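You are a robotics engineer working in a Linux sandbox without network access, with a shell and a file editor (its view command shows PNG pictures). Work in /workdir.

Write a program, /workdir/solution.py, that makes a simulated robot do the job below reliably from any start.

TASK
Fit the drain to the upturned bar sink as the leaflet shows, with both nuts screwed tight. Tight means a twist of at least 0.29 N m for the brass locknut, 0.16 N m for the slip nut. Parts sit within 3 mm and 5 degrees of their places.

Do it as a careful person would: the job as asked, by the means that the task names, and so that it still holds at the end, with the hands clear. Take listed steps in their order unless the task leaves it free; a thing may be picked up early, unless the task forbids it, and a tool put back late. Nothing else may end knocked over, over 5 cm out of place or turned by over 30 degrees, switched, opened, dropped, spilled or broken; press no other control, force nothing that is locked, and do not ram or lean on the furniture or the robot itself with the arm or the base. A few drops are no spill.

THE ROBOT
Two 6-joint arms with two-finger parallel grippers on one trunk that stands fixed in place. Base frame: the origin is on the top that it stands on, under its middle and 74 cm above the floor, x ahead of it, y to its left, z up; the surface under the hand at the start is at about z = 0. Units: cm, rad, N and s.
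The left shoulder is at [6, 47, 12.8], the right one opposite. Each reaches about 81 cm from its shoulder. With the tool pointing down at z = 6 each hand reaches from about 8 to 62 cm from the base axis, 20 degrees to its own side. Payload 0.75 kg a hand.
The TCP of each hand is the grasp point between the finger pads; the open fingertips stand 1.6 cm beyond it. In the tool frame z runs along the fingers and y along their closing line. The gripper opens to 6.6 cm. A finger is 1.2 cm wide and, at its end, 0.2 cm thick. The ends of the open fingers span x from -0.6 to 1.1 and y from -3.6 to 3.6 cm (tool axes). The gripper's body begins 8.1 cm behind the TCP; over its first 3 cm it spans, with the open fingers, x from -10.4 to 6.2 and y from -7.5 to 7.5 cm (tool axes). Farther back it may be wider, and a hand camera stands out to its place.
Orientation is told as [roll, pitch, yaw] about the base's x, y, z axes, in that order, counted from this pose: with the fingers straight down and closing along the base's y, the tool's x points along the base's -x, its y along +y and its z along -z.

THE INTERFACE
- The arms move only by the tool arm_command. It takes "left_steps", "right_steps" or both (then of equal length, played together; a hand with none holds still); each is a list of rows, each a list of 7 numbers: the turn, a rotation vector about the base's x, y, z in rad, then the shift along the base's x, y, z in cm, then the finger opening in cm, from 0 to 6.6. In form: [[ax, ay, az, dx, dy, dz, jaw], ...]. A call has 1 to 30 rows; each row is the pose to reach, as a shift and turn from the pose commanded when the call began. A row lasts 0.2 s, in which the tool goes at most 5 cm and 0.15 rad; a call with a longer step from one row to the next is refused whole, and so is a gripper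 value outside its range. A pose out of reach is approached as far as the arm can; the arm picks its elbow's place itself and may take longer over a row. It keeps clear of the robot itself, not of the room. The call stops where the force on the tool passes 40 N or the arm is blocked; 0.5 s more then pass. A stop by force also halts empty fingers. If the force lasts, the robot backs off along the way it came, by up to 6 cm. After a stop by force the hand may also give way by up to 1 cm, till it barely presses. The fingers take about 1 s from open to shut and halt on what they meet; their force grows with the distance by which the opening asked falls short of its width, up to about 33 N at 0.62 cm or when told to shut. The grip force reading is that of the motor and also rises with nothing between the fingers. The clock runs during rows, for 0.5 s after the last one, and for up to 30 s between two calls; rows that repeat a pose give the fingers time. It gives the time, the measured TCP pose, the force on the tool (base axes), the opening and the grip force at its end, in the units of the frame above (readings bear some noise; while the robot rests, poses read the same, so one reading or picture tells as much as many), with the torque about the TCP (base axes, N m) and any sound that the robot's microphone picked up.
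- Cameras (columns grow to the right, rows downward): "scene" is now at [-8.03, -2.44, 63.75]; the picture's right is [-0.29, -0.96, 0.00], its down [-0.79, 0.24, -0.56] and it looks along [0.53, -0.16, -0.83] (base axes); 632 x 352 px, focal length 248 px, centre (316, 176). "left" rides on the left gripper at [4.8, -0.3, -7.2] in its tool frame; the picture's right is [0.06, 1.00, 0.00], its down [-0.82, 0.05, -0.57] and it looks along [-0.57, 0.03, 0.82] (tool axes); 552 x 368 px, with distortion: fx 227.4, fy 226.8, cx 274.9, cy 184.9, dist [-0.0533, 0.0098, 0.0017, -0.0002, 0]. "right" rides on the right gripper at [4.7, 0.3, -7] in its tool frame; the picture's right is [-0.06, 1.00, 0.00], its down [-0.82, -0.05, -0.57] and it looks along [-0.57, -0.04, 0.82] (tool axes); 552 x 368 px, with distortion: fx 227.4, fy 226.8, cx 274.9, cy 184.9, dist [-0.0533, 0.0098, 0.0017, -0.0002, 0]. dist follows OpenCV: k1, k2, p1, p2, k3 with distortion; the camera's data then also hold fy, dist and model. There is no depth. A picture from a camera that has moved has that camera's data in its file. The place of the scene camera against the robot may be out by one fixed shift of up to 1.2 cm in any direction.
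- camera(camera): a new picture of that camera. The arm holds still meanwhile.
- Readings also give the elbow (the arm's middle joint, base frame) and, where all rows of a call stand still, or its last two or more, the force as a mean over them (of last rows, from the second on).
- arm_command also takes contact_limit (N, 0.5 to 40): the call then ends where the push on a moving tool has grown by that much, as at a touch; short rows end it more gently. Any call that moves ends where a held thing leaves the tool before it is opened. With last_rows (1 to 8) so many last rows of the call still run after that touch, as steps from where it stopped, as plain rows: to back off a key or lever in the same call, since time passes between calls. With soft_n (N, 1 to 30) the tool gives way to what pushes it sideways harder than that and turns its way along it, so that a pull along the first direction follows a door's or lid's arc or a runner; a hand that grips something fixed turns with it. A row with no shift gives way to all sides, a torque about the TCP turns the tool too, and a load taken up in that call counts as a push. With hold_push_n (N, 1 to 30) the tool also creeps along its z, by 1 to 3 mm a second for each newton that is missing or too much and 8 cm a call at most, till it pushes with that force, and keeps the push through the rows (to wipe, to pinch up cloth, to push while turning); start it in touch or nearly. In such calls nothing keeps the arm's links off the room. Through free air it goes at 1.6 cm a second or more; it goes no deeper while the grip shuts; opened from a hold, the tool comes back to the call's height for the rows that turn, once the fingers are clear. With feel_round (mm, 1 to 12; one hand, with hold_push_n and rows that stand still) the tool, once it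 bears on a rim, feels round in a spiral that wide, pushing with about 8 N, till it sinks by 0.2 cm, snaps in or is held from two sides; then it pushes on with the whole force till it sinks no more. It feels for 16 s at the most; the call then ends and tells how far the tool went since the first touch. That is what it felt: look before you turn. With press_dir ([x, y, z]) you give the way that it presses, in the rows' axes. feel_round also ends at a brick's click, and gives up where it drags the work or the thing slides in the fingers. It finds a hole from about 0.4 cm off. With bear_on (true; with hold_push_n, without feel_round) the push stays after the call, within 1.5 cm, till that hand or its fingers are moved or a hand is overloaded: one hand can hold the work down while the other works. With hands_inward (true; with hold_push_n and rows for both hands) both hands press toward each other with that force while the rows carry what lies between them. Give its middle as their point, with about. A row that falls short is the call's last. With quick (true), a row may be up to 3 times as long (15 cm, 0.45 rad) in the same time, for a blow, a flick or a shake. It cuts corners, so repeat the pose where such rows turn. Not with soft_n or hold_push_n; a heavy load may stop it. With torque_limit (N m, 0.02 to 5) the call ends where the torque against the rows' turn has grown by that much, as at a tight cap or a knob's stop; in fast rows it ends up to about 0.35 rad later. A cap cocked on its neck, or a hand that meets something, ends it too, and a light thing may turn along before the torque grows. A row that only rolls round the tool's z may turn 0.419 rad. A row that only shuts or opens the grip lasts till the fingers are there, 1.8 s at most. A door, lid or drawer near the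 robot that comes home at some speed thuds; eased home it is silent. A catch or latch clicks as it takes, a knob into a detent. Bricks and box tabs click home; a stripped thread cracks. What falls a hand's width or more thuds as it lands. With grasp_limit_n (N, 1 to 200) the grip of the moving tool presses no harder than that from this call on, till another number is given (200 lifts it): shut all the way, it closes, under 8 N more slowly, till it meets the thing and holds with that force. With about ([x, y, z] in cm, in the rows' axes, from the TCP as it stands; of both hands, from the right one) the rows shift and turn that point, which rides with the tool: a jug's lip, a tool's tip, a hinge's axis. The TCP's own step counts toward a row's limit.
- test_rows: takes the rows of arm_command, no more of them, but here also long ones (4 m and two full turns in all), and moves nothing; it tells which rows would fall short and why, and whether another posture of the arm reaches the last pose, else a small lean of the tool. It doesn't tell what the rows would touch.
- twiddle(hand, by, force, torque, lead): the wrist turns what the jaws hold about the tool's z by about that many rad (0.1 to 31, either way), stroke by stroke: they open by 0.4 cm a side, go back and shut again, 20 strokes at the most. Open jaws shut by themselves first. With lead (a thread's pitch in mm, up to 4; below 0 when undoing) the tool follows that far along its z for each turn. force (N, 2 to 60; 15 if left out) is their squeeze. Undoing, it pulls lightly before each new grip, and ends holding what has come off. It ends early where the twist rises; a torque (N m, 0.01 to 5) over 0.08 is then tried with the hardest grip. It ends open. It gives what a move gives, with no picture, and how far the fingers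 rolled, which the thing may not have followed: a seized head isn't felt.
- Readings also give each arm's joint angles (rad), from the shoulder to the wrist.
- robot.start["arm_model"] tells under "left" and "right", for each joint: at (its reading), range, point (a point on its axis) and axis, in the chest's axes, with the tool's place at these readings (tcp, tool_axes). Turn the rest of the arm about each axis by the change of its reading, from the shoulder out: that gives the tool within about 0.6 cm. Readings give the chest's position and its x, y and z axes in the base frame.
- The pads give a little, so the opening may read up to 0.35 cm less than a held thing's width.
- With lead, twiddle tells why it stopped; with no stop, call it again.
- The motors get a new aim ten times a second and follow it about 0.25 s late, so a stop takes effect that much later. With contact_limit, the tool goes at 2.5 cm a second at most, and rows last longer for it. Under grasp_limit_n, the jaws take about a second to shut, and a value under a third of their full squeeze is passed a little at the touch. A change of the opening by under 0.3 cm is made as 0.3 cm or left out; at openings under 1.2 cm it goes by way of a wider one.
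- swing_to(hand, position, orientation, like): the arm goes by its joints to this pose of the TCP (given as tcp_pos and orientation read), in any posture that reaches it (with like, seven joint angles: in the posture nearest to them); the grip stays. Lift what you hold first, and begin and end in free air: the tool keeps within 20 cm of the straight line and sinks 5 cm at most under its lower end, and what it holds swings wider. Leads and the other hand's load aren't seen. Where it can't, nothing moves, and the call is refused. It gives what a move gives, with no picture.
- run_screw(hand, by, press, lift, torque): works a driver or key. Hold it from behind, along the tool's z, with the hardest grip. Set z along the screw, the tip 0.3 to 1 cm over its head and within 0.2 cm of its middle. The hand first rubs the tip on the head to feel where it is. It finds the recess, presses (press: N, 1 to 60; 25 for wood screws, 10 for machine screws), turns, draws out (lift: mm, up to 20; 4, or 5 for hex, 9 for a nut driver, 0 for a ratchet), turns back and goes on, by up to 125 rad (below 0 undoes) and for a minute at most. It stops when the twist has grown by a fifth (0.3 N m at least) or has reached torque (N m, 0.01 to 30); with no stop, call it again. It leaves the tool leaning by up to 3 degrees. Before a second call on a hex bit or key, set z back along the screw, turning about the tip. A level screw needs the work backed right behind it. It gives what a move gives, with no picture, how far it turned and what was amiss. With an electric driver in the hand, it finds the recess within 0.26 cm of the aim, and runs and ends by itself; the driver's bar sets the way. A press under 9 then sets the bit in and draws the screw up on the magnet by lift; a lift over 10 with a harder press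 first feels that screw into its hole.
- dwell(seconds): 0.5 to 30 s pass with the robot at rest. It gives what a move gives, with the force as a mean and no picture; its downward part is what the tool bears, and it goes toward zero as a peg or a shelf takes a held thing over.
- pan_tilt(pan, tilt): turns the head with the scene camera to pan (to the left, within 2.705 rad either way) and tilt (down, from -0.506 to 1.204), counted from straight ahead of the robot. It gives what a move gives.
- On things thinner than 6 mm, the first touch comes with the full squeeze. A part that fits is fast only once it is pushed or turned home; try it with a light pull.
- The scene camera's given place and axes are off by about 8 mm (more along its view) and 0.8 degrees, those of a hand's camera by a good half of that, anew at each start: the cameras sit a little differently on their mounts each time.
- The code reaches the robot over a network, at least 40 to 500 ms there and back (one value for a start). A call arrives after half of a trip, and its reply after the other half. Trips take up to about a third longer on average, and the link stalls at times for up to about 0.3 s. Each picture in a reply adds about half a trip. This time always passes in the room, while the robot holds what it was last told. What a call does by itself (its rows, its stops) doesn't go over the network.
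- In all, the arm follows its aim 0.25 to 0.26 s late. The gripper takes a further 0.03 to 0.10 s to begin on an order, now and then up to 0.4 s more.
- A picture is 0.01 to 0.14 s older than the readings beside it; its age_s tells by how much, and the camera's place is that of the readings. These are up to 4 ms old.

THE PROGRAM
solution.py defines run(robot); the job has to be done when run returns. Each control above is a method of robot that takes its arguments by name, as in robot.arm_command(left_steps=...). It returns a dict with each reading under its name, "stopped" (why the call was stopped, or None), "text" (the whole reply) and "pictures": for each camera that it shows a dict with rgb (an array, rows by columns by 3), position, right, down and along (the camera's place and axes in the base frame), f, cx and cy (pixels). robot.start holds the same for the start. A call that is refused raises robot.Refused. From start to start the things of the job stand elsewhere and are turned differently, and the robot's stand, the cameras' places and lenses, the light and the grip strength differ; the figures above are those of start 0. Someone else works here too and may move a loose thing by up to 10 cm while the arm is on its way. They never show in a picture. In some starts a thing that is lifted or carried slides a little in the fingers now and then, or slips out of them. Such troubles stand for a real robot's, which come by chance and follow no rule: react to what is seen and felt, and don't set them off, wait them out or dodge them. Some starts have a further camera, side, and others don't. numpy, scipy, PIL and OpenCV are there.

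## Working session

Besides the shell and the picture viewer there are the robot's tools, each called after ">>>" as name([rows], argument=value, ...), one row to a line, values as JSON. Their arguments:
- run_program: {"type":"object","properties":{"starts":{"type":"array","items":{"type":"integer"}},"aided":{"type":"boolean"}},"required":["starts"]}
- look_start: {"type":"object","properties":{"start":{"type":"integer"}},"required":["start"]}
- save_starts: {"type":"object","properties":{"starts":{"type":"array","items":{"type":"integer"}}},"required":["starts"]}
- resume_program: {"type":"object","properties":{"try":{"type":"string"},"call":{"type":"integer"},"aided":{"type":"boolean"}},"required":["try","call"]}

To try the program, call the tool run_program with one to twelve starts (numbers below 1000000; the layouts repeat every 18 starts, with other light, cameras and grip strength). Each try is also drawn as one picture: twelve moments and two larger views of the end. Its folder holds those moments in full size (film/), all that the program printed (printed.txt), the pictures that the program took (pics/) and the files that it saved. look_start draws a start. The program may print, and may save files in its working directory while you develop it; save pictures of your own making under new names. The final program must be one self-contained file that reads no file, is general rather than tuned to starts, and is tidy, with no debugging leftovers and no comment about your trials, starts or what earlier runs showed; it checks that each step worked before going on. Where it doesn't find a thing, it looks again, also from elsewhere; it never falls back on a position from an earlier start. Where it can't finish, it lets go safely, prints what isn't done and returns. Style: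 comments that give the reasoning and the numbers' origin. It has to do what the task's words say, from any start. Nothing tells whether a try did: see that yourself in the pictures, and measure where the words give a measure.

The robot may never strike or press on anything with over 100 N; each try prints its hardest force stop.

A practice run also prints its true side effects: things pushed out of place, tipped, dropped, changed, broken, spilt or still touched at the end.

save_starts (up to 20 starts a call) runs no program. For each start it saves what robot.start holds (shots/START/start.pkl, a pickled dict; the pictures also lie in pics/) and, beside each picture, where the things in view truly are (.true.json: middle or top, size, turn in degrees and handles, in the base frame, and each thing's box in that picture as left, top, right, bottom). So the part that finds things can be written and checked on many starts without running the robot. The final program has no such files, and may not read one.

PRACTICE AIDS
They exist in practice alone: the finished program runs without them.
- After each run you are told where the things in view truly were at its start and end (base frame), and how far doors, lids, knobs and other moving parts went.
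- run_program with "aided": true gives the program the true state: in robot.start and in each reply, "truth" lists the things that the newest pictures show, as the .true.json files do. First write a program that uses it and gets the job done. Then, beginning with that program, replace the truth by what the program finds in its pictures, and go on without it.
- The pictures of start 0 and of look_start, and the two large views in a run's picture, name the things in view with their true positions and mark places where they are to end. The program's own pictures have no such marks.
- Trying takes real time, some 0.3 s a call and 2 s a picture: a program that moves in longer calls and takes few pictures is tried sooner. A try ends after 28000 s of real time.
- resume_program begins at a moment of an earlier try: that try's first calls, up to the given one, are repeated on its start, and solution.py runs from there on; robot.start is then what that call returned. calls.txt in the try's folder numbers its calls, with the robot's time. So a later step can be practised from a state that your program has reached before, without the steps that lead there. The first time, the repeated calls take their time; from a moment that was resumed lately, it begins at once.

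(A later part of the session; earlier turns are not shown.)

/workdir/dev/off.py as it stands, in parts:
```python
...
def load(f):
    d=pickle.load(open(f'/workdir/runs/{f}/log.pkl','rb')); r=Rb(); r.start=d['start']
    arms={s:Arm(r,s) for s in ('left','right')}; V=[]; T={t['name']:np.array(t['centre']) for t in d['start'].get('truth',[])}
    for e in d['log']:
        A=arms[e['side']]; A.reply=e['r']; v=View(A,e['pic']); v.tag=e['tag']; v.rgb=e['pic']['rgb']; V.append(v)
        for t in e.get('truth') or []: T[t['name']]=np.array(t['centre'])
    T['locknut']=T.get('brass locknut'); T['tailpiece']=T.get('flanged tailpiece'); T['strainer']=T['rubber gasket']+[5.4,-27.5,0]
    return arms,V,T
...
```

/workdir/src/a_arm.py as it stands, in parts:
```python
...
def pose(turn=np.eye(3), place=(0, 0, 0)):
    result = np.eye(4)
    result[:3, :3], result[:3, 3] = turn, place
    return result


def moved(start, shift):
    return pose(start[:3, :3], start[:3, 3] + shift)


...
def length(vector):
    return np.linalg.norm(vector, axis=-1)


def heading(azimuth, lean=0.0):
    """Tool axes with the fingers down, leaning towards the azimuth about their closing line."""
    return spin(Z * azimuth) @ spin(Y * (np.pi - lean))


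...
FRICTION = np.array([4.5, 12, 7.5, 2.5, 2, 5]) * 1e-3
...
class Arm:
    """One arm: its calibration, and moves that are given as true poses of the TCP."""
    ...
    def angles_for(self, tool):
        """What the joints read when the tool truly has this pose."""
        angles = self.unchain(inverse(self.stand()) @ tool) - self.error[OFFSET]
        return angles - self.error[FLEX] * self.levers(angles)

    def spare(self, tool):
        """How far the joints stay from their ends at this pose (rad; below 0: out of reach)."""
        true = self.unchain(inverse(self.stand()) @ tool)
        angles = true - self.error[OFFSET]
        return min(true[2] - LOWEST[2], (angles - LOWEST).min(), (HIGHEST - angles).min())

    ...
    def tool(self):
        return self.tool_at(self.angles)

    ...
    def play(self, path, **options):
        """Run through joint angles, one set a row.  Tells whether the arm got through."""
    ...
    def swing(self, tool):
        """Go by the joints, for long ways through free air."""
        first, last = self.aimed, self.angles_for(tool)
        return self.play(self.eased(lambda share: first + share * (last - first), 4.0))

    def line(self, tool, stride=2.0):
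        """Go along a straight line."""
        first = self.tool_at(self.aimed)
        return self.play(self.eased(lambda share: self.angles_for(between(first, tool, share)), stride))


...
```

```bash
cd /workdir && cat src/b_see.py
```

```text
# -------------------------------------------------------------------- shapes

class Shape:
    """A body of revolution: its outline as (radius, height), counter-clockwise.

    rims and walls name the corners and the sides (by their first corner) that
    show as edges; rest is the height of what it lies on when laid out.
    """
    CELL = 0.02

    def __init__(self, name, outline, rims, walls=(), colour=None, rest=0.0):
        self.name, self.rims, self.walls, self.colour, self.rest = name, rims, walls, colour, rest
        self.outline = np.array(outline, float)
        self.radius, self.top = self.outline.max(0)
        self.floor = self.outline[:, 1].min() - 0.1
        self.middle = Z * np.mean(self.outline[list(rims), 1])
        cells = np.round((self.outline - [0, self.floor]) / self.CELL).astype(np.int32)
        section = np.zeros(cells.max(0)[::-1] + 6, np.uint8)
        cv2.fillPoly(section, [cells], 1)
        self.section = cv2.erode(section, np.ones((3, 3), np.uint8)) > 0
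        self.sides = np.roll(self.outline, -1, 0) - self.outline
        self.least_quality = 0.62 if colour else 0.45

    def shows(self, points, eye):
        """Which points (in the shape's own axes) the body leaves open to the eye."""
        ways = (eye - points) / length(eye - points)[:, None]
        steps = np.r_[np.arange(0.05, 1, 0.05), np.arange(1, np.hypot(2 * self.radius, self.top - self.floor), 0.12)]
        probes = points[:, None] + steps[:, None] * ways[:, None]
        rows = np.clip((probes[..., 2] - self.floor) / self.CELL + 0.5, 0, self.section.shape[0] - 1)
        columns = np.minimum(length(probes[..., :2]) / self.CELL + 0.5, self.section.shape[1] - 1)
        return ~self.section[rows.astype(int), columns.astype(int)].any(1)

    def edges(self, eye, focal, spacing=3.0):
        """Points on the edges that the eye sees, about spacing pixels apart, and their tangents."""
        pixel = length(eye - self.middle) / focal
        points, tangents = [], []
        for k in self.rims:
            count = int(np.clip(2 * np.pi * self.outline[k, 0] / (spacing * pixel), 14, 110))
            around = np.arange(count) * 2 * np.pi / count
            rim, tangent = revolve(self.outline[k], around), revolve((1, 0), around + np.pi / 2)
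            across = np.cross(eye - rim, tangent)
            faces = [revolve(self.sides[j], around) for j in (k - 1, k)]
            widths = np.array([(face * across).sum(1) / length(across) for face in faces])
            # A crease next to a face under 3 pixels wide melts into the edge beyond that face.
            clear = (widths[0] * widths[1] < 0) | (np.abs(widths).min(0) > 3 * pixel)
            points.append(rim[clear])
            tangents.append(tangent[clear])
        for k in self.walls:
            corner, side = self.outline[k], self.sides[k]
            cosine = (corner[0] + side[0] * (eye[2] - corner[1]) / side[1]) / max(length(eye[:2]), 1e-6)
            if abs(cosine) < 1:
                count = int(np.clip(length(side) * length(eye[:2]) / length(eye) / (spacing * pixel), 1, 30))
                along = corner + side * ((np.arange(count) + 0.5) / count)[:, None]
                for sign in (-1, 1):
                    around = np.full(count, np.arctan2(eye[1], eye[0]) + sign * np.arccos(cosine))
                    points.append(revolve(along.T, around))
                    tangents.append(revolve(side / length(side), around))
        points, tangents = np.vstack(points), np.vstack(tangents)
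        shown = self.shows(points, eye)
        return points[shown], tangents[shown]

    def patches(self, eye):
        """Points on the faces that the eye sees, and on the ground round them."""
        around = np.arange(12) * np.pi / 6
        faces = np.vstack([revolve(corner + side * share, around) for corner, side in zip(self.outline, self.sides)
                           if length(side) > 0.3 for share in ((0.5,) if length(side) < 3 else (0.2, 0.5, 0.8))])
        ground = np.vstack([revolve((self.radius + 0.7, 0), around), revolve((self.outline[:, 0].min() - 0.7, 0), around)])
        return faces[self.shows(faces, eye)], ground[self.shows(ground, eye)]


def revolve(point, around):
    radius, height = point
    return np.stack([radius * np.cos(around), radius * np.sin(around), height + 0 * around], 1)


# Outlines measured from close pictures.  The strainer's heights count from its top.
GASKET = Shape("rubber gasket", [(4.4, 0), (5.6, 0), (5.6, 0.4), (4.4, 0.4)], range(4), colour="black", rest=1.6)
RING = Shape("friction ring", [(4.4, 0), (5.6, 0), (5.6, 0.2), (4.4, 0.2)], range(4), colour="red", rest=1.6)
CUP = Shape("pressure cup", [(4.5, 0), (5.5, 0), (5.5, 0.27), (4.75, 0.27), (4.75, 2.07), (2.85, 3.9), (2.85, 5.2),
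                             (2.45, 5.2), (2.45, 3.87), (4.5, 1.8)], (1, 2, 4, 5, 6, 7, 8), (3, 4, 5), "steel")
LOCKNUT = Shape("locknut", [(2.5, 0), (2.95, 0), (2.95, 1.1), (2.5, 1.1)], range(4), (1,), "brass")
WASHER = Shape("sealing washer", [(1.18, 0), (1.45, 0), (1.55, 0.7), (2.05, 0.7), (2.05, 0.95), (1.55, 0.95),
                                  (1.42, 1.65), (1.18, 1.65)], (0, 3, 4, 6, 7), colour="blue")
TAILPIECE = Shape("tailpiece", [(1.6, 0), (2.05, 0), (2.05, 0.2), (1.9, 0.2), (1.89, 7.78), (1.75, 8), (1.58, 8)],
                  (0, 1, 4, 6), (3,), "white")
SLIP_NUT = Shape("slip nut", [(2.2, 0), (2.6, 0), (2.51, 1.6), (1.96, 1.6), (1.96, 1.3), (2.2, 1.3)], range(4),
                 colour="white")
STRAINER = Shape("strainer", [(0, -8.5), (4.25, -8.5), (4.23, -6.94), (4.16, -6.55), (2.32, -4.88), (2.35, -1.87),
                              (2.1, -1.57), (2.09, -0.17), (2.01, 0), (1.66, 0), (1.65, -1.77), (0, -1.77)],
                 (2, 3, 4, 8, 9), (1, 4, 6), rest=19.96)
PARTS = (GASKET, RING, CUP, LOCKNUT, WASHER, TAILPIECE, SLIP_NUT)


# ------------------------------------------------------------------ pictures

# Straight edges of one finger's outline, in tool axes with y counted from the jaw's
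# half opening; the side on which the finger lies; how many points to try on each.
FINGER_EDGES = (((0.872, 0.012, 1.616), (0.152, 0.004, 1.610), -1, 6),
                ((-0.048, -0.010, 1.767), (-2.230, 0.590, -4.307), -1, 30),
                ((0.924, 0.277, 1.422), (1.738, 2.011, -2.609), 1, 20),
                ((1.765, 0.797, -5.125), (0.695, 0.762, -5.129), 1, 12),
                ((1.068, 0.585, -4.323), (1.791, 0.618, -5.086), -1, 8))
FINGER_OUTLINE = np.array([(-2.6, 0.68, -5.3), (-1.3, 0.34, -1.8), (0, 0, 1.62), (0.95, 0, 1.62), (0.95, 0.22, 1.62),
                           (1.85, 2.1, -2.8)])


def sample(image, pixels, how=cv2.INTER_LINEAR):
    flat = np.reshape(pixels, (-1, 2)).astype(np.float32)
    values = [cv2.remap(image, flat[None, k:k + 30000], None, how, borderMode=cv2.BORDER_CONSTANT)[0]
              for k in range(0, len(flat), 30000)]
    return np.concatenate(values).reshape(pixels.shape[:-1] + image.shape[2:])


def peak(values, index):
    """How far a parabola through a sampled peak puts it beside its sample."""
    rows = np.arange(len(index))
    before, at, after = values[rows, index - 1], values[rows, index], values[rows, index + 1]
    return np.clip(0.5 * (before - after) / np.minimum(before - 2 * at + after, -1e-6), -0.5, 0.5)


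def ramp(values, low, high):
    return np.clip((values - low) / (high - low), 0, 1)


class View:
    """One picture of a hand's camera."""

    def __init__(self, arm, picture):
        self.arm, self.sightings = arm, {}
        arm.told_mounts.append(inverse(arm.read_pose()) @ told_pose(picture))
        self.angles = arm.unchain(told_pose(picture) @ inverse(squared_up(np.mean(arm.told_mounts, 0))))
        self.opening = float(arm.reading("opening"))
        self.focal = np.array([picture["f"], picture.get("fy", picture["f"])])
        self.centre = np.array([picture["cx"], picture["cy"]])
        self.dist = picture.get("dist", np.zeros(5))
        self.image = cv2.GaussianBlur(picture["rgb"].astype(np.float32), (0, 0), 0.6)

    @property
    def camera(self):
        return self.arm.tool_at(self.angles) @ self.arm.mount

    def project(self, points):
        """Pixels of points in camera axes; far beside the picture for what the lens cannot see."""
        depth = np.maximum(points[..., 2], 1e-3)
        x, y = points[..., 0] / depth, points[..., 1] / depth
        square = np.minimum(x * x + y * y, 4)
        k1, k2, p1, p2, k3 = self.dist
        bulge = 1 + square * (k1 + square * (k2 + square * k3))
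        warp = np.stack([2 * p1 * x * y + p2 * (square + 2 * x * x), p1 * (square + 2 * y * y) + 2 * p2 * x * y], -1)
        flat = np.stack([x, y], -1) * bulge[..., None] + warp * (square < 4)[..., None]
        return np.clip(flat * self.focal + self.centre, -5000, 5000)

    def normals(self, points, tangents):
        along = self.project(points + 0.02 * tangents) - self.project(points)
        return along[..., ::-1] * [1, -1] / (length(along)[..., None] + 1e-9)

    def prepare(self):
        """Blank out the fingers, and work out the edges' direction at every pixel."""
        height, width = self.image.shape[:2]
        free = np.ones((height, width), np.uint8)
        for sign in (-1, 1):
            outline = (FINGER_OUTLINE + Y * self.opening / 2) * [1, sign, 1]
            pixels = self.project(carry(inverse(self.arm.mount), outline))
            border = self.centre[0] + sign * 2 * width
            corners = [(border, pixels[-1, 1]), (border, 2 * height), (pixels[0, 0], 2 * height)]
            cv2.fillPoly(free, [np.round(np.vstack([pixels, corners])).astype(np.int32)], 0)
        self.free = cv2.erode(free, np.ones((9, 9), np.uint8), borderValue=0).astype(np.float32)
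        across, down = (cv2.Sobel(self.image, cv2.CV_32F, *way) / 8 for way in ((1, 0), (0, 1)))
        xx, yy, xy = ((a * b).mean(2) for a, b in ((across, across), (down, down), (across, down)))
        # Twice the gradient's angle, so that dark on light and light on dark count alike;
        # its length fades under some 3 grey levels a pixel, which is the grain's size.
        self.grain = np.dstack([xx - yy, 2 * xy]) / (xx + yy + 9)[..., None] * self.free[..., None]

    def edge_score(self, pixels, normals):
        """For each row of pixels: how well edges with these normals run there, from 0 to about 1."""
        doubled = np.stack([normals[..., 0]**2 - normals[..., 1]**2, 2 * normals[..., 0] * normals[..., 1]], -1)
        seen = sample(self.free, pixels).sum(-1)
        return (sample(self.grain, pixels) * doubled).sum((-1, -2)) / np.maximum(seen, 0.55 * pixels.shape[-2])

    def template(self, shape, guess, spacing=3.0):
        """A shape's edge points and tangents in camera axes."""
        points, tangents = shape.edges(inverse(guess)[:3, 3], self.focal[0], spacing)
        return carry(guess, points), tangents @ guess[:3, :3].T

    def slide(self, shape, guess, sideways, deep):
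        """The best place for a shape within so many cm across and along the line of sight."""
        points, tangents = self.template(shape, guess, 4.5)
        normals, middle = self.normals(points, tangents), carry(guess, shape.middle)
        sight = middle / length(middle)
        right = np.cross(Y, sight) / length(np.cross(Y, sight))
        pixel = length(middle) / self.focal[0]
        # Steps that shift the outline by 1.5 pixels, sideways or by its change of size.
        across = steps_within(sideways, 1.5 * pixel)
        along = steps_within(deep, 1.5 * pixel * length(middle) / shape.radius)
        shifts = np.array(np.meshgrid(across, across, along)).reshape(3, -1).T @ [right, np.cross(sight, right), sight]
        scores = self.edge_score(self.project(points + shifts[:, None]), normals)
        return moved(guess, shifts[scores.argmax()]), scores.max()

    def find_edges(self, pixels, normals, reach):
        """Along each normal, the nearest strong edge: its distance and strength (0: none)."""
        steps = np.arange(-reach - 1.5, reach + 1.6, 0.5)
        beside = normals[:, ::-1] * [1, -1]
        lines = pixels[:, None] + steps[:, None] * normals[:, None]
        profile = np.mean([sample(self.image, lines + side * beside[:, None], cv2.INTER_CUBIC)
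                           for side in (-1.2, 0, 1.2)], 0)
        slope = length(profile[:, 2:] - profile[:, :-2]) / np.sqrt(3)
        inner = slope[:, 1:-1]
        merit = ((inner >= slope[:, :-2]) & (inner > slope[:, 2:]) & (inner > 1.8)) * np.sqrt(inner) \
            * np.exp(-(steps[2:-2] / reach)**2)
        best = merit.argmax(1) + 1
        return steps[best + 1] + 0.5 * peak(slope, best), slope[np.arange(len(best)), best] * (merit.max(1) > 0)

    def fit(self, shape, guess, tilt_doubt=0.04, reaches=(3.5, 2.5, 2, 1.5)):
        """Draw a shape's outline onto the picture's edges.  Gives a Sighting, or None."""
        found = guess
        prior = np.diag([0.25] * 3 + [tilt_doubt**-2] * 2)
        for reach in reaches:
            points, tangents = self.template(shape, found)
            pixels, normals = self.project(points), self.normals(points, tangents)
            seen = sample(self.free, pixels) > 0.99
            if seen.sum() < max(12, 0.3 * len(seen)):
                return None
            own, pixels, normals = carry(inverse(found), points[seen]), pixels[seen], normals[seen]
            distance, strength = self.find_edges(pixels, normals, reach)
            aims = (pixels * normals).sum(1) + distance

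            def misses(frame):
                return (self.project(carry(frame, own)) * normals).sum(1) - aims
            for _ in range(3):
                miss = misses(found)
                slopes = np.stack([misses(nudged(found, shape, step)) - miss for step in 1e-4 * np.eye(5)], 1) / 1e-4
                # Neighbouring points share their errors, so each counts as if 0.8 pixels off.
                weights = np.minimum(strength / 10, 1) / (1 + (3 * miss / reach)**2) / 0.8**2
                firmness = slopes.T @ (slopes * weights[:, None]) + prior
                pull = slopes.T @ (weights * miss) + prior @ difference(guess, found, shape)
                found = nudged(found, shape, -np.linalg.solve(firmness, pull))
        quality = np.mean((np.abs(miss) < 0.8) & (strength > 0))
        return Sighting(shape, found, np.linalg.inv(firmness), quality, seen.mean(), self.focal[0])

    def colours(self):
        """How much each pixel is like each part's colour, judged against the table's own."""
        logs = np.log(cv2.GaussianBlur(self.image, (0, 0), 0.5) + 8)
        tones = np.dstack([logs[..., 0] - logs[..., 1], logs[..., 1] - logs[..., 2], logs[..., 1]])
        red, yellow, _ = tones.transpose(2, 0, 1)
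        brown = (self.free > 0) & (np.abs(red - 0.3) < 0.16) & (np.abs(yellow - 0.25) < 0.2)
        table = np.median(tones[brown], 0) if brown.sum() > 2000 else (0.3, 0.25, 4.5)
        red, yellow, light = (tones - table).transpose(2, 0, 1)
        plain = ramp(red, -0.1, -0.18) * ramp(red, -0.6, -0.45) * ramp(yellow, 0.15, 0.0)
        return {"red": ramp(red, 0.12, 0.28), "blue": ramp(red + yellow, -0.75, -1.1),
                "brass": ramp(yellow, 0.15, 0.4) * ramp(red, 0.35, 0.2), "steel": plain,
                "white": plain * ramp(light, -0.1, 0.2), "black": ramp(light, -0.4, -0.65) * ramp(red, -0.05, -0.15)}

    def search(self, shape, places, colours):
        """Try a shape upright at all these places (base axes).  Gives the likeliest Sightings."""
        to_camera = inverse(self.camera)
        eye = self.camera[:3, 3]
        places = places[(sample(self.free, self.project(carry(to_camera, places + shape.middle))) > 0)
                        & (length(places - eye) < 70)]
        away = length((eye - places)[:, :2])
        bearing = np.arctan2(*(eye - places)[:, 1::-1].T)
        scores = np.zeros(len(places))
        # The shape looks the same from all places that are equally far from under the camera.
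        for band in np.unique(np.round(away / 4)):
            chosen = np.flatnonzero(np.round(away / 4) == band)
            own_eye = np.array([4 * band + 0.1, 0, eye[2] - places[0, 2]])
            turns = to_camera[:3, :3] @ Rotation.from_rotvec(bearing[chosen, None] * Z).as_matrix()
            origins = carry(to_camera, places[chosen])[:, None]

            def placed(points):
                return points @ turns.transpose(0, 2, 1) + origins
            if shape.colour:
                body, ground = (sample(colours[shape.colour] * self.free, self.project(placed(points))).mean(1)
                                for points in shape.patches(own_eye))
                scores[chosen] = body - ground
            else:
                points, tangents = shape.edges(own_eye, self.focal[0], 7)
                normals = self.normals(placed(points), tangents @ turns.transpose(0, 2, 1))
                scores[chosen] = self.edge_score(self.project(placed(points)), normals)
        results = []
        while len(places) and scores.max() > 0.25 and len(results) < 3:
            best = scores.argmax()
            guess = to_camera @ pose(place=places[best])
            guess, score = self.slide(shape, guess, 0.7, 0.06 * length(guess[:3, 3]))
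            sighting = self.fit(shape, guess)
            if sighting:
                sighting.merit = score * sighting.quality * scores[best]
                sighting.scores = (score, sighting.quality, scores[best], sighting.share)
            results.append(sighting)
            scores[length(places - places[best]) < shape.radius] = 0
        return sorted(filter(None, results), key=lambda sighting: -sighting.merit)


def steps_within(reach, step):
    count = min(int(np.ceil(reach / step)), 14)
    return np.linspace(-reach, reach, 2 * count + 1)


def nudged(frame, shape, step):
    """A shape's pose, shifted in the outer axes and tilted about its own middle."""
    turn = frame[:3, :3] @ spin([step[3], step[4], 0])
    return pose(turn, carry(frame, shape.middle) + step[:3] - turn @ shape.middle)


def difference(first, second, shape):
    """The step of nudged() that leads from one pose to another; a turn about the axis is no step."""
    axis = first[:3, :3].T @ second[:3, 2]
    return np.r_[carry(second, shape.middle) - carry(first, shape.middle), -axis[1], axis[0]]


class Sighting:
    """A shape's pose in a camera's axes, and the covariance of the steps of nudged()."""

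    def __init__(self, shape, frame, spread, quality, share, focal):
        self.shape, self.frame, self.quality, self.share = shape, frame, quality, share
        middle = carry(frame, shape.middle)
        pixel = length(middle) / focal
        # Blur and shine shift a whole outline by some 0.2 pixels, however many points it has.
        bias = 0.2 * pixel / shape.radius
        self.spread = spread + np.diag([(0.2 * pixel)**2] * 3 + [(2 * bias)**2] * 2)
        self.spread[:3, :3] += np.outer(middle, middle) * bias**2


def measure_mount(views):
    """The camera's true seat on the hand, from where the open fingers show.

    Gives the change from the told mount, and its covariance.
    """
    view = views[0]
    # The fingers are dark and stay put while all else changes, so the mean shows them alone.
    image = np.mean([each.image.max(2) for each in views], 0)
    points, tangents, signs = [], [], []
    for first, last, side, count in FINGER_EDGES:
        for sign in (-1, 1):
            points.append((np.linspace(first, last, count) + Y * OPEN / 2) * [1, sign, 1])
            tangents += [np.subtract(last, first) * [1, sign, 1] / length(np.subtract(last, first))] * count
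            signs += [side * sign] * count
    points, tangents, signs = np.vstack(points), np.array(tangents), np.array(signs)
    told = view.arm.told_mounts[0]

    def pixels_at(change):
        return view.project(carry(inverse(remount(told, change)), points))

    def normals_at(change):
        mount = remount(told, change)
        return signs[:, None] * view.normals(carry(inverse(mount), points), tangents @ mount[:3, :3])
    logs = np.log(image + 20)
    change = np.zeros(6)
    for reach, blur in ((1.4, 4.0), (0.25, 1.5)):
        soft = cv2.GaussianBlur(logs, (0, 0), blur)
        slope = np.dstack([cv2.Sobel(soft, cv2.CV_32F, 1, 0), cv2.Sobel(soft, cv2.CV_32F, 0, 1)]) * blur
        axis = np.linspace(-reach, reach, 21)
        shifts = change[3:] + np.array(np.meshgrid(axis, axis, axis)).reshape(3, -1).T
        pixels = view.project((points - told[:3, 3] - shifts[:, None]) @ told[:3, :3])
        change[3:] = shifts[np.tanh((sample(slope, pixels) * normals_at(change)).sum(2)).sum(1).argmax()]
    prior = np.diag(np.r_[DOUBT[CAM_TURN], DOUBT[CAM_SHIFT]]**-2)
    for reach in (6, 5, 4, 3, 2, 2):
        pixels, normals = pixels_at(change), normals_at(change)
        steps = np.arange(-reach - 1.5, reach + 1.6, 0.5)
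        profile = sample(image, pixels[:, None] + steps[:, None] * normals[:, None], cv2.INTER_CUBIC)
        slope = profile[:, 2:] - profile[:, :-2]
        best = slope[:, 1:-1].argmax(1) + 1
        aims = (pixels * normals).sum(1) + steps[best + 1] + 0.5 * peak(slope, best)
        usable = (slope.max(1) > 3) & (np.abs(pixels - view.centre) < view.centre - 12).all(1)
        for _ in range(3):
            miss = (pixels_at(change) * normals).sum(1) - aims
            slopes = np.stack([(pixels_at(change + step) * normals).sum(1) - aims - miss
                               for step in 1e-5 * np.eye(6)], 1) / 1e-5
            weights = usable / (1 + (4 * miss / reach)**2)
            firmness = slopes.T @ (slopes * weights[:, None]) + prior
            change -= np.linalg.solve(firmness, slopes.T @ (weights * miss) + prior @ change)
    if np.sum(usable & (np.abs(miss) < 1)) < 50:
        raise Trouble(f"the {view.arm.side} camera does not show the fingers")
    return change, np.linalg.inv(firmness) + np.diag([0.001] * 3 + [0.04, 0.02, 0.03])**2
```

```bash
cd /workdir && cat src/c_world.py dev/off.py dev/e6.py dev/t5.py dev/t6.py
```

```text
# --------------------------------------------------------------------- world

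# How much of an arm's error changes from picture to picture: the joints buzz by an encoder step.
JITTER = np.r_[[6e-4] * 6, [0] * 12, [7e-4] * 3, [0.015] * 3]


class Mark:
    """A shape that stands upright at one place, for as long as nobody moves it."""

    def __init__(self, shape, place):
        self.shape = shape
        self.place = np.r_[place[:2], shape.rest]
        self.first = self.place.copy()
        self.doubt = np.array([10, 10, 0.5 if shape is STRAINER else 0.02])

    @property
    def frame(self):
        return pose(place=self.place)


class World:
    """All sightings, and the arms' errors and the marks' places that explain them best."""

    def __init__(self, arms):
        self.arms, self.views, self.marks = arms, [], []
        self.start = {arm: np.zeros(len(DOUBT)) for arm in arms}
        self.doubt = {arm: np.diag(DOUBT**2) for arm in arms}
        self.adjust()

    def seat_camera(self, views):
        arm = views[0].arm
        mount = slice(CAM_TURN.start, CAM_SHIFT.stop)
        self.start[arm][mount], self.doubt[arm][mount, mount] = measure_mount(views)
        arm.error[mount] = self.start[arm][mount]

    def add(self, shape, place):
        self.marks.append(Mark(shape, place))
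        return self.marks[-1]

    def motions(self, view):
        """How each of the arm's errors turns and shifts the camera, in base axes."""
        arm, stand = view.arm, view.arm.stand()
        tool, places, axes = arm.chain(arm.true_angles(view.angles))
        tool, places, axes = stand @ tool, carry(stand, places), axes @ stand[:3, :3].T
        camera, own = tool @ arm.mount, tool[:3, :3].T
        turns, shifts = np.zeros((2, len(DOUBT), 3))
        turns[OFFSET], shifts[OFFSET] = axes, np.cross(places, axes)
        levers = arm.levers(view.angles)[:, None]
        turns[FLEX], shifts[FLEX] = levers * turns[OFFSET], levers * shifts[OFFSET]
        shifts[STAND] = np.eye(3)
        turns[TIP], shifts[TIP] = np.eye(3), np.cross(places[0], np.eye(3))
        turns[CAM_TURN], shifts[CAM_TURN] = own, np.cross(camera[:3, 3], own)
        shifts[CAM_SHIFT] = own
        return camera, turns, shifts

    def slopes(self, view, motions, mark, frame):
        """How a sighting's five numbers change with all the unknowns, and with one picture's jitter."""
        camera, turns, shifts = motions
        tilts = np.cross(Z, turns) @ camera[:3, :3] @ frame[:3, :3]
        own = np.c_[-(np.cross(turns, mark.place + mark.shape.middle) + shifts) @ camera[:3, :3],
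                    -tilts[:, 1], tilts[:, 0]].T
        whole = np.zeros((5, len(self.arms) * len(DOUBT) + 3 * len(self.marks)))
        first = self.arms.index(view.arm) * len(DOUBT)
        whole[:, first:first + len(DOUBT)] = own
        first = len(self.arms) * len(DOUBT) + 3 * self.marks.index(mark)
        whole[:3, first:first + 3] = camera[:3, :3].T
        return whole, own * JITTER

    def adjust(self, leniencies=(12, 12)):
        """Least squares; a sighting counts half once its squared error is that many variances."""
        for leniency in leniencies:
            firmness = np.linalg.inv(block_diag(*[self.doubt[arm] for arm in self.arms],
                                                *[np.diag(mark.doubt**2) for mark in self.marks]))
            pull = firmness @ np.concatenate([arm.error - self.start[arm] for arm in self.arms]
                                             + [mark.place - mark.first for mark in self.marks])
            for view in self.views:
                if not view.sightings:
                    continue
                motions = self.motions(view)
                misses, slopes, jitters, spreads = [], [], [], []
                for mark, sighting in view.sightings.items():
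                    miss = difference(sighting.frame, inverse(motions[0]) @ mark.frame, mark.shape)
                    slope, jitter = self.slopes(view, motions, mark, sighting.frame)
                    spread = sighting.spread + jitter @ jitter.T
                    sighting.strain = miss @ np.linalg.solve(spread, miss)
                    misses.append(miss), slopes.append(slope), jitters.append(jitter)
                    spreads.append(sighting.spread + spread * sighting.strain / leniency)
                slopes, jitters = np.vstack(slopes), np.vstack(jitters)
                weighted = np.linalg.solve(block_diag(*spreads) + jitters @ jitters.T, slopes)
                firmness += slopes.T @ weighted
                pull += weighted.T @ np.concatenate(misses)
            self.spread = np.linalg.inv(firmness)
            steps = np.split(-self.spread @ pull, np.cumsum([len(DOUBT)] * len(self.arms)))
            for arm, step in zip(self.arms, steps):
                arm.error += step
            for mark, step in zip(self.marks, steps[-1].reshape(-1, 3)):
                mark.place += step

    def sight(self, view, mark, shape=None):
        """Find a mark in a picture, round about where it should show.  Gives a Sighting, or None."""
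        shape = shape or mark.shape
        motions = self.motions(view)
        guess = inverse(motions[0]) @ mark.frame
        middle = carry(guess, shape.middle)
        if length(middle) > 65 or middle[2] < 0.5 * length(middle):
            return None
        slope, jitter = self.slopes(view, motions, mark, guess)
        spread = slope @ self.spread @ slope.T + jitter @ jitter.T
        reach = min(2.5 * np.sqrt(np.linalg.eigvalsh(spread[:3, :3])[-1]), 2.5)
        start = view.slide(shape, guess, reach, reach)[0] if reach > length(middle) / view.focal[0] else guess
        sighting = view.fit(shape, start, 0.02 + np.sqrt(spread[3, 3] + spread[4, 4]))
        if sighting is None or sighting.quality < shape.least_quality:
            return None
        miss = difference(sighting.frame, guess, shape)
        return sighting if miss @ np.linalg.solve(spread + sighting.spread, miss) < 40 else None
import pickle,sys,time,glob
for f in sorted(glob.glob('/workdir/src/[a-d]_*.py')): exec(compile(open(f).read(),f,'exec'))
np.set_printoptions(precision=3,suppress=True,linewidth=200)
class Rb: pass
def load(f):
    d=pickle.load(open(f'/workdir/runs/{f}/log.pkl','rb')); r=Rb(); r.start=d['start']
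    arms={s:Arm(r,s) for s in ('left','right')}; V=[]; T={t['name']:np.array(t['centre']) for t in d['start'].get('truth',[])}
    for e in d['log']:
        A=arms[e['side']]; A.reply=e['r']; v=View(A,e['pic']); v.tag=e['tag']; v.rgb=e['pic']['rgb']; V.append(v)
        for t in e.get('truth') or []: T[t['name']]=np.array(t['centre'])
    T['locknut']=T.get('brass locknut'); T['tailpiece']=T.get('flanged tailpiece'); T['strainer']=T['rubber gasket']+[5.4,-27.5,0]
    return arms,V,T
def draw(v,items,s=2,box=None,rot=True):
    im=cv2.resize(np.clip(255*(v.rgb[:,:,::-1]/255.)**0.75,0,255).astype(np.uint8),None,fx=s,fy=s,interpolation=cv2.INTER_CUBIC); al=[]
    for shape,fr in items:
        uv=v.project(v.template(shape,fr,4)[0]); al.append(uv)
        for u in uv: cv2.circle(im,tuple(int(a) for a in np.round((u+.5)*s-.5)),1,(0,255,0),-1)
    if box:
        al=np.vstack(al); c=(al.min(0)+al.max(0))/2; h=min(max(np.ptp(al,axis=0).max()/2+6,20),180)
        im=cv2.getRectSubPix(im,(int(2*h*s),int(2*h*s)),tuple(map(float,(c+.5)*s))); im=cv2.resize(im,(box,box),interpolation=cv2.INTER_AREA)
    return np.ascontiguousarray(im[::-1,::-1])
def grid(ims,cols):
    ims=list(ims)
    while len(ims)%cols: ims.append(np.zeros_like(ims[0]))
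    return np.vstack([np.hstack(ims[i:i+cols]) for i in range(0,len(ims),cols)])
def places(shape):
    if shape is STRAINER: g=np.mgrid[12:48:.3,-24:24:.3]
    else: g=np.mgrid[-8:66:.5,-66:66:.5]
    return np.c_[g.reshape(2,-1).T,np.full(g[0].size,shape.rest)]
def solve(f):
    arms,V,T=load(f); W=World(list(arms.values())); W.views=V; M={}
    for A in arms.values(): W.seat_camera([v for v in V if v.arm is A and v.opening>6.5][:4])
    for sh in PARTS+(STRAINER,):
        if T.get(sh.name) is not None: M[sh]=W.add(sh,T[sh.name])
    for v in V:
        v.prepare(); col=v.colours()
        for sh in M:
            P=places(sh); P=P[length(P[:,:2]-T[sh.name][:2])<5]
            for s in v.search(sh,P,col)[:1]:
                if s.merit>(0.3 if sh.colour else 0.1): v.sightings[M[sh]]=s
    W.adjust((1e4,1e3,100,30,12,12))
    for k in range(2):
        for v in V: v.sightings={m:s for m in W.marks for s in [W.sight(v,m)] if s}
        W.adjust((30,12,12))
    return W,V,T,M
import pickle,time
def run(robot):
    np.set_printoptions(precision=3,suppress=True,linewidth=200)
    t0=time.time()
    L,R=Arm(robot,'left'),Arm(robot,'right'); LOG=[]
    def snap(A,tag):
        r=robot.camera(camera=A.side); p=r['pictures'][A.side]
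        LOG.append(dict(tag=tag,side=A.side,pic=p,truth=r.get('truth'),r={k:v for k,v in A.reply.items() if k!='pictures'},aimed=A.aimed))
        print(tag,A.side,((A.angles-A.aimed)*1000).round(),A.levers(A.angles).round(),round(time.time()-t0),A.reply['t'])
    def go(A,x,y,z,az,lean):
        T=pose(heading(az,lean),(x,y,z))
        if A.spare(T)<0.03: print('unreach',x,y,z,az,lean,A.angles_for(T)); return False
        if not A.swing(T): print('STOP',A.reply['text'][:200])
        return True
    go(L,27,42,32,0,0.1); go(R,27,-42,32,0,0.1)
    for v in ((27,42,32,0,.1),(27,42,28,1.2,.1),(18,30,29,0,.1),(35,30,31,-.2,.15),(28,22,30,-1.2,.1),(28,12,33,-1.2,.45)):
        go(L,*v); snap(L,'survey')
    T={t['name']:np.array(t['centre']) for t in robot.start['truth']}
    def strainer(A):
        for da,lean,d in ((0,0.15,17),(0.6,0.5,15),(-0.6,0.5,15),(0,0.85,15)):
            az=np.arctan2(*(S-A.shoulder)[1::-1])+da
            for ln in np.arange(lean,1.0,0.05):
                Rr=heading(az,ln); p=S-Rr@[4.75-d*np.sin(.3),0,-7.15+d*np.cos(.3)]
                if A.spare(pose(Rr,p))>0.1: break
            go(A,*p,az,ln); snap(A,'strainer')
    for e in LOG:
        for t in e['truth']: T[t['name']]=np.array(t['centre'])
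    S=T['rubber gasket']+[5.4,-27.5,0]; S[2]=19.7
    strainer(L); L.line(moved(L.tool,[0,3,7])); go(L,25,45,33,0,0.1)
    for v in ((27,-42,32,0,.1),(38,-36,31,0,.3),(27,-42,28,-1.2,.1),(16,-30,29,1.7,.1),(16,-20,29,2.6,.1),(32,-22,30,1.2,.1),(42,-14,32,.8,.3),(28,-12,33,1.2,.45)):
        go(R,*v); snap(R,'survey')
    strainer(R); R.line(moved(R.tool,[0,-3,7])); go(R,25,-45,33,0,0.1)
    pickle.dump(dict(log=LOG,start=robot.start),open('log.pkl','wb'))
exec(open('/workdir/dev/off.py').read())
def places(shape):
    if shape is STRAINER: g=np.mgrid[12:48:.3,-24:24:.3]
    else: g=np.mgrid[-8:66:.5,-66:66:.5]
    return np.c_[g.reshape(2,-1).T,np.full(g[0].size,shape.rest)]
for f in sys.argv[1:]:
    arms,V,T=load(f)
    for A in arms.values():
        t0=time.time(); c,S=measure_mount([v for v in V if v.arm is A and v.tag=='survey'][:4]); A.error[18:]=c
        print(A.side,np.degrees(c[:3]),c[3:],np.sqrt(np.diag(S)),time.time()-t0)
    for i,v in enumerate(V):
        t0=time.time(); v.prepare(); col=v.colours(); out=[]
        for sh in PARTS+(STRAINER,):
            for s in v.search(sh,places(sh),col)[:2]:
                p=(v.camera@s.frame)[:3,3]; e=length((p-T[sh.name])[:2])
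                if s.merit>0.05 or e<5: out.append('%s%s %.1f m%.2f(%s)'%('' if e<5 else '!!',sh.name[:4],e,s.merit,' '.join('%d'%(100*x) for x in s.scores)))
        print(i,v.arm.side[0],'%.1fs'%(time.time()-t0),'; '.join(out))
exec(open('/workdir/dev/off.py').read())
ims=[]
for f in sys.argv[1:]:
    t0=time.time(); W,V,T,M=solve(f); print(f,time.time()-t0)
    for A in W.arms: print(A.side,np.degrees(A.error[OFFSET]),A.error[FLEX]*1e3,A.error[STAND],np.degrees(A.error[TIP]),A.error[18:]-W.start[A][18:])
    for m in W.marks:
        S=[v.sightings[m] for v in V if m in v.sightings]
        print(m.shape.name,m.place,m.place[:2]-T[m.shape.name][:2],len(S),' '.join('%d/%d'%(s.quality*100,s.strain) for s in S))
    for v in V:
        if v.tag.startswith('str'): ims.append(draw(v,[(STRAINER,inverse(v.camera)@M[STRAINER].frame)],s=4,box=400))
cv2.imwrite('/workdir/tmp/m.png',grid(ims[:16],4))
```

```bash
cd /workdir && ls start0/pics runs/008_start1 runs/008_start1/* | head -80; cat runs/008_start1/printed.txt | head -40
```

```text
runs/008_start1/calls.txt
runs/008_start1/film.png
runs/008_start1/log.pkl
runs/008_start1/printed.txt
runs/008_start1/solution.py

runs/008_start1:
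calls.txt
film
film.png
log.pkl
pics
printed.txt
solution.py

runs/008_start1/film:
00_0s.png
01_5s.png
02_12s.png
03_24s.png
04_31s.png
05_36s.png
06_43s.png
07_49s.png
08_56s.png
09_68s.png
10_77s.png
11_77s.png

runs/008_start1/pics:
000_left.json
000_left.png
000_right.json
000_right.png
000_scene.json
000_scene.png
005_left.json
005_left.png
007_left.json
007_left.png
010_left.json
010_left.png
012_left.json
012_left.png
015_left.json
015_left.png
017_left.json
017_left.png
019_left.json
019_left.png
022_left.json
022_left.png
024_left.json
024_left.png
027_left.json
027_left.png
032_right.json
032_right.png
034_right.json
034_right.png
037_right.json
037_right.png
040_right.json
040_right.png
042_right.json
042_right.png
045_right.json
045_right.png
047_right.json
047_right.png
049_right.json
049_right.png
052_right.json
052_right.png
054_right.json
054_right.png
057_right.json
057_right.png
059_right.json
059_right.png
survey left [ -8.   6.  -6.   1.   2. -10.] [ 0. 16. 29. -0.  1.  0.] 8 5.4
survey left [ 3. -3. -6.  0. -2.  8.] [ 0. 17. 30. -1.  0. -0.] 12 8.8
survey left [ 9.  4. -1. -0. -5. -2.] [ 0. 15. 30. -1.  0. -0.] 17 12.1
survey left [-6. -9. 15.  2.  0. -5.] [ 0. 32. 30. -0.  1.  0.] 21 14.4
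survey left [ 7. -8. -0.  2. -6. -3.] [ 0. 33. 30.  0.  1. -0.] 25 17.6
survey left [ 4. -9. 12.  7.  3.  8.] [ 0. 37. 31.  1.  2. -0.] 29 19.5
strainer left [  4. -12.  15.   1.  -5.   8.] [ 0. 54. 29. -0.  1.  0.] 33 21.7
strainer left [ 7. 12. -5. -4. -3.  9.] [ 0. 47. 32. -2.  2.  0.] 38 24.4
strainer left [-7.  7.  1.  9. -4. -6.] [ 0. 47. 32.  2.  2.  0.] 42 27.9
strainer left [ 7. 12. -9. -2.  5.  6.] [ 0. 35. 34.  0.  4. -0.] 46 30.7
survey right [-5.  2. -2.  3.  1. -2.] [ 0. 16. 29.  0.  1.  0.] 54 37.4
survey right [-5. -5. 10.  2.  5. -2.] [ 0. 29. 31.  1.  2. -0.] 57 39.6
survey right [ 5.  7. -9.  2. -0. -5.] [ 0. 18. 30.  1.  0.  0.] 61 42.9
survey right [-4.  3. -6. -3. -0.  9.] [ 0. 13. 29. -0.  0.  0.] 69 49.1
survey right [-7. -3. 10. -1. -0. 10.] [ 0. 28. 30. -1.  0.  0.] 73 52.0
survey right [ 6. -9. 12. -0. -1. -7.] [ 0. 37. 30. -0.  1. -0.] 77 55.8
survey right [  5. -10.  11.  -1.   0.  -5.] [ 0. 52. 29. -0.  2. -0.] 81 57.9
survey right [-5.  7. -2. -2. -2.  6.] [ 0. 38. 32. -1.  3. -0.] 84 60.1
strainer right [-5. -6.  4.  5.  4. -3.] [ 0. 54. 29. -0.  1. -0.] 88 62.2
strainer right [ 7. 12. -8. -8.  1. 11.] [ 0. 47. 32. -2.  2.  0.] 92 65.0
strainer right [ -8.   8.  -3.  10.  -3. -12.] [ 0. 47. 32.  2.  2.  0.] 96 68.5
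strainer right [  3.  12. -13.   8.  10.  -7.] [ 0. 35. 34. -0.  4. -0.] 99 71.2
```

View /workdir/start0/pics/000_scene.png

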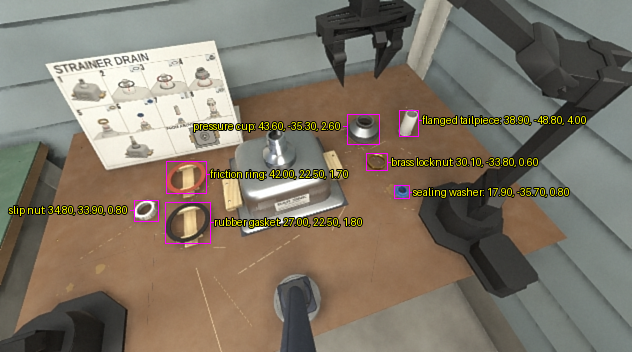

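```bash
cd /workdir && ls shots shots/0 shots/0/pics tmp | head -120; python3 - <<'E'
import json,glob
for s in range(18):
    T={}
    for f in glob.glob(f'/workdir/shots/{s}/pics/*.true.json'):
        d=json.load(open(f))
        d=d if isinstance(d,list) else d.get('things',d)
        for t in d: T[t['name']]=t['centre'][:2]
    print(s,{k.split()[-1]:v for k,v in sorted(T.items())})
E
cat shots/0/pics/000_scene.true.json | head -60
```

```text
shots:
0
1
10
11
12
13
14
15
16
17
2
3
4
5
6
7
8
9

shots/0:
pics
start.pkl

shots/0/pics:
000_left.json
000_left.png
000_left.true.json
000_right.json
000_right.png
000_right.true.json
000_scene.json
000_scene.png
000_scene.true.json

tmp:
ba2.pkl
ba_005_start1.pkl
ba_005_start14.pkl
fing.pkl
m.png
m2.png
m3.png
sc0.png
sc1.png
side.png
tracks_005_start1.pkl
tracks_005_start14.pkl
v5.pkl
0 {'locknut': [30.1, -33.8], 'tailpiece': [38.9, -48.8], 'ring': [42.0, 22.5], 'cup': [43.6, -35.3], 'gasket': [27.0, 22.5], 'washer': [17.9, -35.7], 'nut': [34.8, 33.9]}
1 {'locknut': [23.3, -27.5], 'leaflet': [50.3, 24.1], 'tailpiece': [45.2, -35.7], 'ring': [32.0, 27.5], 'cup': [40.9, -19.6], 'gasket': [17.0, 27.5], 'washer': [11.9, -22.0], 'nut': [24.4, 45.3]}
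2 {'locknut': [17.1, -22.8], 'leaflet': [50.8, 22.9], 'tailpiece': [43.8, -7.3], 'ring': [32.0, 27.5], 'cup': [19.7, -35.9], 'gasket': [17.0, 27.5], 'washer': [30.6, -17.2], 'nut': [23.7, 40.3]}
3 {'locknut': [18.7, -24.9], 'leaflet': [60.5, 35.9], 'tailpiece': [34.1, -16.8], 'ring': [42.0, 37.5], 'cup': [47.4, -21.0], 'gasket': [27.0, 37.5], 'washer': [17.7, -14.8], 'nut': [26.7, 54.3]}
4 {'locknut': [4.1, -10.0], 'leaflet': [55.9, 39.7], 'tailpiece': [32.5, -28.6], 'ring': [37.0, 32.5], 'cup': [45.0, -19.8], 'gasket': [22.0, 32.5], 'washer': [21.5, -28.5], 'nut': [27.3, 49.8]}
5 {'locknut': [3.8, -16.9], 'leaflet': [55.3, 30.1], 'tailpiece': [47.0, -30.5], 'ring': [37.0, 22.5], 'cup': [47.0, -42.2], 'gasket': [22.0, 22.5], 'washer': [29.1, -43.8], 'nut': [26.6, 38.7]}
6 {'locknut': [8.4, -31.2], 'leaflet': [55.8, 27.9], 'tailpiece': [41.2, -39.1], 'ring': [37.0, 27.5], 'cup': [50.2, -13.3], 'gasket': [22.0, 27.5], 'washer': [17.3, -23.2], 'nut': [32.4, 40.9]}
7 {'locknut': [9.7, -25.0], 'leaflet': [54.5, 34.9], 'tailpiece': [16.9, -12.4], 'ring': [37.0, 37.5], 'cup': [30.4, -20.8], 'gasket': [22.0, 37.5], 'washer': [47.2, 2.7], 'nut': [35.9, 58.5]}
8 {'locknut': [8.0, -32.8], 'leaflet': [57.3, 20.7], 'tailpiece': [40.1, -19.4], 'ring': [37.0, 27.5], 'cup': [39.1, -33.2], 'gasket': [22.0, 27.5], 'washer': [2.2, -15.9], 'nut': [33.3, 48.8]}
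9 {'leaflet': [57.1, 23.8], 'tailpiece': [23.9, -39.0], 'ring': [37.0, 27.5], 'cup': [51.6, -9.4], 'gasket': [22.0, 27.5], 'washer': [32.9, -25.2], 'nut': [21.5, 41.5]}
10 {'locknut': [31.4, -31.8], 'tailpiece': [41.9, -45.5], 'ring': [42.0, 27.5], 'cup': [50.9, -22.2], 'gasket': [27.0, 27.5], 'nut': [39.4, 40.6]}
11 {'locknut': [30.9, -29.4], 'leaflet': [61.6, 28.8], 'tailpiece': [22.5, -26.1], 'ring': [42.0, 22.5], 'cup': [50.3, -29.3], 'gasket': [27.0, 22.5], 'nut': [43.7, 41.2]}
12 {'locknut': [34.1, -26.9], 'leaflet': [56.7, 22.5], 'tailpiece': [37.6, -51.0], 'ring': [37.0, 22.5], 'cup': [48.6, -11.5], 'gasket': [22.0, 22.5], 'washer': [29.2, -36.2], 'nut': [33.5, 41.7]}
13 {'locknut': [6.5, -31.3], 'leaflet': [50.1, 31.8], 'tailpiece': [36.1, -14.4], 'ring': [32.0, 32.5], 'cup': [30.2, -32.4], 'gasket': [17.0, 32.5], 'washer': [18.2, -23.0], 'nut': [19.9, 50.4]}
14 {'locknut': [23.7, -24.7], 'leaflet': [54.9, 33.7], 'tailpiece': [32.0, -42.4], 'ring': [37.0, 27.5], 'cup': [45.9, -23.2], 'gasket': [22.0, 27.5], 'washer': [1.6, -23.5], 'nut': [26.2, 46.9]}
15 {'locknut': [33.5, -33.1], 'leaflet': [59.3, 21.2], 'tailpiece': [29.8, -17.6], 'ring': [42.0, 32.5], 'cup': [50.7, -20.1], 'gasket': [27.0, 32.5], 'washer': [54.1, -31.9], 'nut': [32.3, 50.1]}
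16 {'locknut': [11.7, -23.8], 'leaflet': [60.6, 35.5], 'tailpiece': [57.3, -20.0], 'ring': [42.0, 27.5], 'cup': [54.0, -4.3], 'gasket': [27.0, 27.5], 'washer': [48.0, -26.3], 'nut': [27.6, 49.6]}
17 {'locknut': [22.4, -44.3], 'leaflet': [55.7, 18.3], 'tailpiece': [41.4, -50.3], 'ring': [37.0, 22.5], 'cup': [37.4, -30.6], 'gasket': [22.0, 22.5], 'washer': [8.6, -34.1], 'nut': [30.6, 34.1]}
{"time_s": 0.0, "things": [{"name": "rubber gasket", "centre": [27.0, 22.5, 1.8], "size": [11.2, 11.2, 0.4], "yaw": -90.0, "tilt": 0, "foot_top_z": [1.6, 2.0], "box": [165, 202, 210, 243]}, {"name": "friction ring", "centre": [42.0, 22.5, 1.7], "size": [11.2, 11.2, 0.2], "yaw": -90.0, "tilt": 0, "foot_top_z": [1.6, 1.8], "box": [166, 161, 206, 193]}, {"name": "pressure cup", "centre": [43.6, -35.3, 2.6], "size": [11.0, 11.0, 5.2], "yaw": -83.0, "tilt": 0, "foot_top_z": [0.0, 5.2], "box": [347, 114, 379, 144]}, {"name": "sealing washer", "centre": [17.9, -35.7, 0.8], "size": [4.1, 4.1, 1.6], "yaw": 71.0, "tilt": 0, "foot_top_z": [0.0, 1.7], "box": [394, 185, 409, 198]}, {"name": "flanged tailpiece", "centre": [38.9, -48.8, 4.0], "size": [4.1, 4.1, 8.0], "yaw": 68.0, "tilt": 0, "foot_top_z": [0.0, 8.0], "box": [399, 110, 418, 136]}, {"name": "brass locknut", "centre": [30.1, -33.8, 0.6], "size": [6.1, 5.9, 1.1], "yaw": -110.0, "tilt": 0, "foot_top_z": [0.0, 1.1], "box": [366, 153, 387, 170]}, {"name": "slip nut", "centre": [34.8, 33.9, 0.8], "size": [5.6, 5.6, 1.6], "yaw": -61.0, "tilt": 0, "foot_top_z": [0.0, 1.6], "box": [134, 200, 158, 221]}]}
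```

```bash
cd /workdir && python3 - <<'E'
import pickle
d=pickle.load(open('runs/008_start1/log.pkl','rb'))
print(d['start']['text'])
print(d['log'][3]['r']['text'])
print(d['log'][3]['r'].keys())
E
cat runs/008_start1/calls.txt | head -20
```

```text
t: 0.0
left_tcp_pos: [29.0, 20.41, 35.29]
left_orientation: [0.016, 0.014, -0.001]
left_contact_force: [-2.0, -0.3, 0.3]
left_wrist_torque: [0.02, -0.03, -0.01]
left_opening: 6.59
left_grasp_force: 0.2
left_joint angles: [0.857, 0.087, 0.0, 1.031, 0.0, 2.044, 0.855]
left_elbow: [11.61, 40.49, 42.2]
right_tcp_pos: [30.02, -46.93, 32.38]
right_orientation: [-0.002, 0.019, 0.0]
right_contact_force: [0.2, 0.4, 0.3]
right_wrist_torque: [0.01, 0.0, -0.01]
right_opening: 6.59
right_grasp_force: 0.0
right_joint angles: [0.005, -0.332, 0.0, 1.59, -0.002, 1.904, 0.003]
right_elbow: [1.9, -47.01, 43.08]
chest position: [0.0, 0.02, 12.81]
chest axes: [[1.0, 0.0, 0.0], [0.0, 1.0, 0.0], [0.0, 0.0, 1.0]]
head pan, tilt: [0.187, 1.14]
t: 14.4
left_tcp_pos: [34.62, 30.03, 30.83]
left_orientation: [0.003, -0.145, -0.201]
left_contact_force: [-2.4, 1.2, -1.7]
left_wrist_torque: [0.03, 0.03, 0.05]
left_opening: 6.59
left_grasp_force: 0.1
left_joint angles: [0.569, -0.148, 0.0, 1.473, -0.056, 1.682, 0.358]
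left_elbow: [7.19, 46.18, 43.39]
right_tcp_pos: [27.09, -42.07, 32.05]
right_orientation: [0.002, -0.098, -0.003]
right_contact_force: [-0.1, -0.2, 0.8]
right_wrist_torque: [0.01, 0.04, 0.03]
right_opening: 6.59
right_grasp_force: 0.0
right_joint angles: [0.251, -0.48, 0.0, 1.719, -0.023, 1.808, 0.246]
right_elbow: [-2.29, -49.11, 42.21]
left joints allow a turn about the tool's z of: [3.316, -2.618]
chest position: [0.0, 0.02, 12.81]
chest axes: [[1.0, 0.0, 0.0], [0.0, 1.0, 0.0], [0.0, 0.0, 1.0]]
head pan, tilt: [0.187, 1.14]
dict_keys(['stopped', 'text', 't', 'left_tcp_pos', 'left_orientation', 'left_contact_force', 'left_wrist_torque', 'left_opening', 'left_grasp_force', 'left_joint angles', 'left_elbow', 'right_tcp_pos', 'right_orientation', 'right_contact_force', 'right_wrist_torque', 'right_opening', 'right_grasp_force', 'right_joint angles', 'right_elbow', "left joints allow a turn about the tool's z of", 'chest position', 'chest axes', 'head pan, tilt', 'truth'])
1 2.6 s arm_command
2 4.4 s arm_command
3 5.4 s arm_command
4 5.5 s camera
5 8.8 s arm_command
6 8.8 s camera
7 12.1 s arm_command
8 12.2 s camera
9 14.4 s arm_command
10 14.5 s camera
11 17.6 s arm_command
12 17.7 s camera
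13 19.5 s arm_command
14 19.6 s camera
15 21.7 s arm_command
16 21.7 s camera
17 24.4 s arm_command
18 24.5 s camera
19 27.9 s arm_command
20 28.0 s camera
```

```bash
cd /workdir && cat > dev/e7.py <<'E'
SHAKE=1.3*np.array([12,20,20,10,12,10])*1e-3
def run(robot):
    np.set_printoptions(precision=2,suppress=True,linewidth=200)
    A=Arm(robot,'right')
    def err(tag,T):
        e=(A.tool[:3,3]-T[:3,3])*10; d=T[:3,3]-A.shoulder; d[2]=0; d/=length(d)
        print('%-8s rad %5.1f tan %5.1f z %5.1f'%(tag,e@d,e@np.cross(Z,d),e[2]),'dq',((A.angles-A.angles_for(T))*1e3).round(),'lag',((A.aimed-A.angles)*1e3).round(),A.reply['t'])
    def step(T,k=0.8,n=2):
        goal=A.angles_for(T); now=A.angles; d=goal-now; s=np.sign(d); lag=A.aimed-now
        push=np.clip(s*lag,k*FRICTION,2*FRICTION)
        use=np.abs(d)>np.array([1,1.5,2,3,3,3])*1e-3
        aim=np.where(use,goal+s*push,now+0.5*lag)
        A.play([aim-d*use*(1-(j+1)/n) for j in range(n)])
    def dwell(s): A.reply=robot.dwell(seconds=s)
    A.swing(pose(heading(0,.1),(27,-42,32)))
    for x,y,z,az,lean in ((52,-47,26,0,.1),(56,-50,30,0,.5),(36,-50,18,0.8,0.0),(22,-40,17,1.5,0.3)):
        T=pose(heading(az,lean),(x,y,z)); print('---',x,y,z,A.spare(T))
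        A.swing(T); err('swing',T)
        g=A.angles_for(T); A.play([g+SHAKE*(-1)**k*(1-k/13) for k in range(14)]); err('shake',T)
        step(T); err('nudge',T); step(T); err('nudge',T)
        for dz in (1,1.5,2,2.5,3):
            U=moved(T,-Z*dz); step(U); err('down',U)
        for k in range(3): dwell(1); err('dwell',U)
        step(U); err('nudge',U); step(U); err('nudge',U)
        A.line(T); err('up',T)
        for k in range(4): step(T); err('nudge',T)
        U=moved(T,-Z*3); step(U,n=8); err('down3',U)
        for k in range(2): step(U); err('nudge',U)
        dwell(2); err('dwell',U)
E
cat src/a_arm.py dev/e7.py > solution.py
```

```text
(no output)
```

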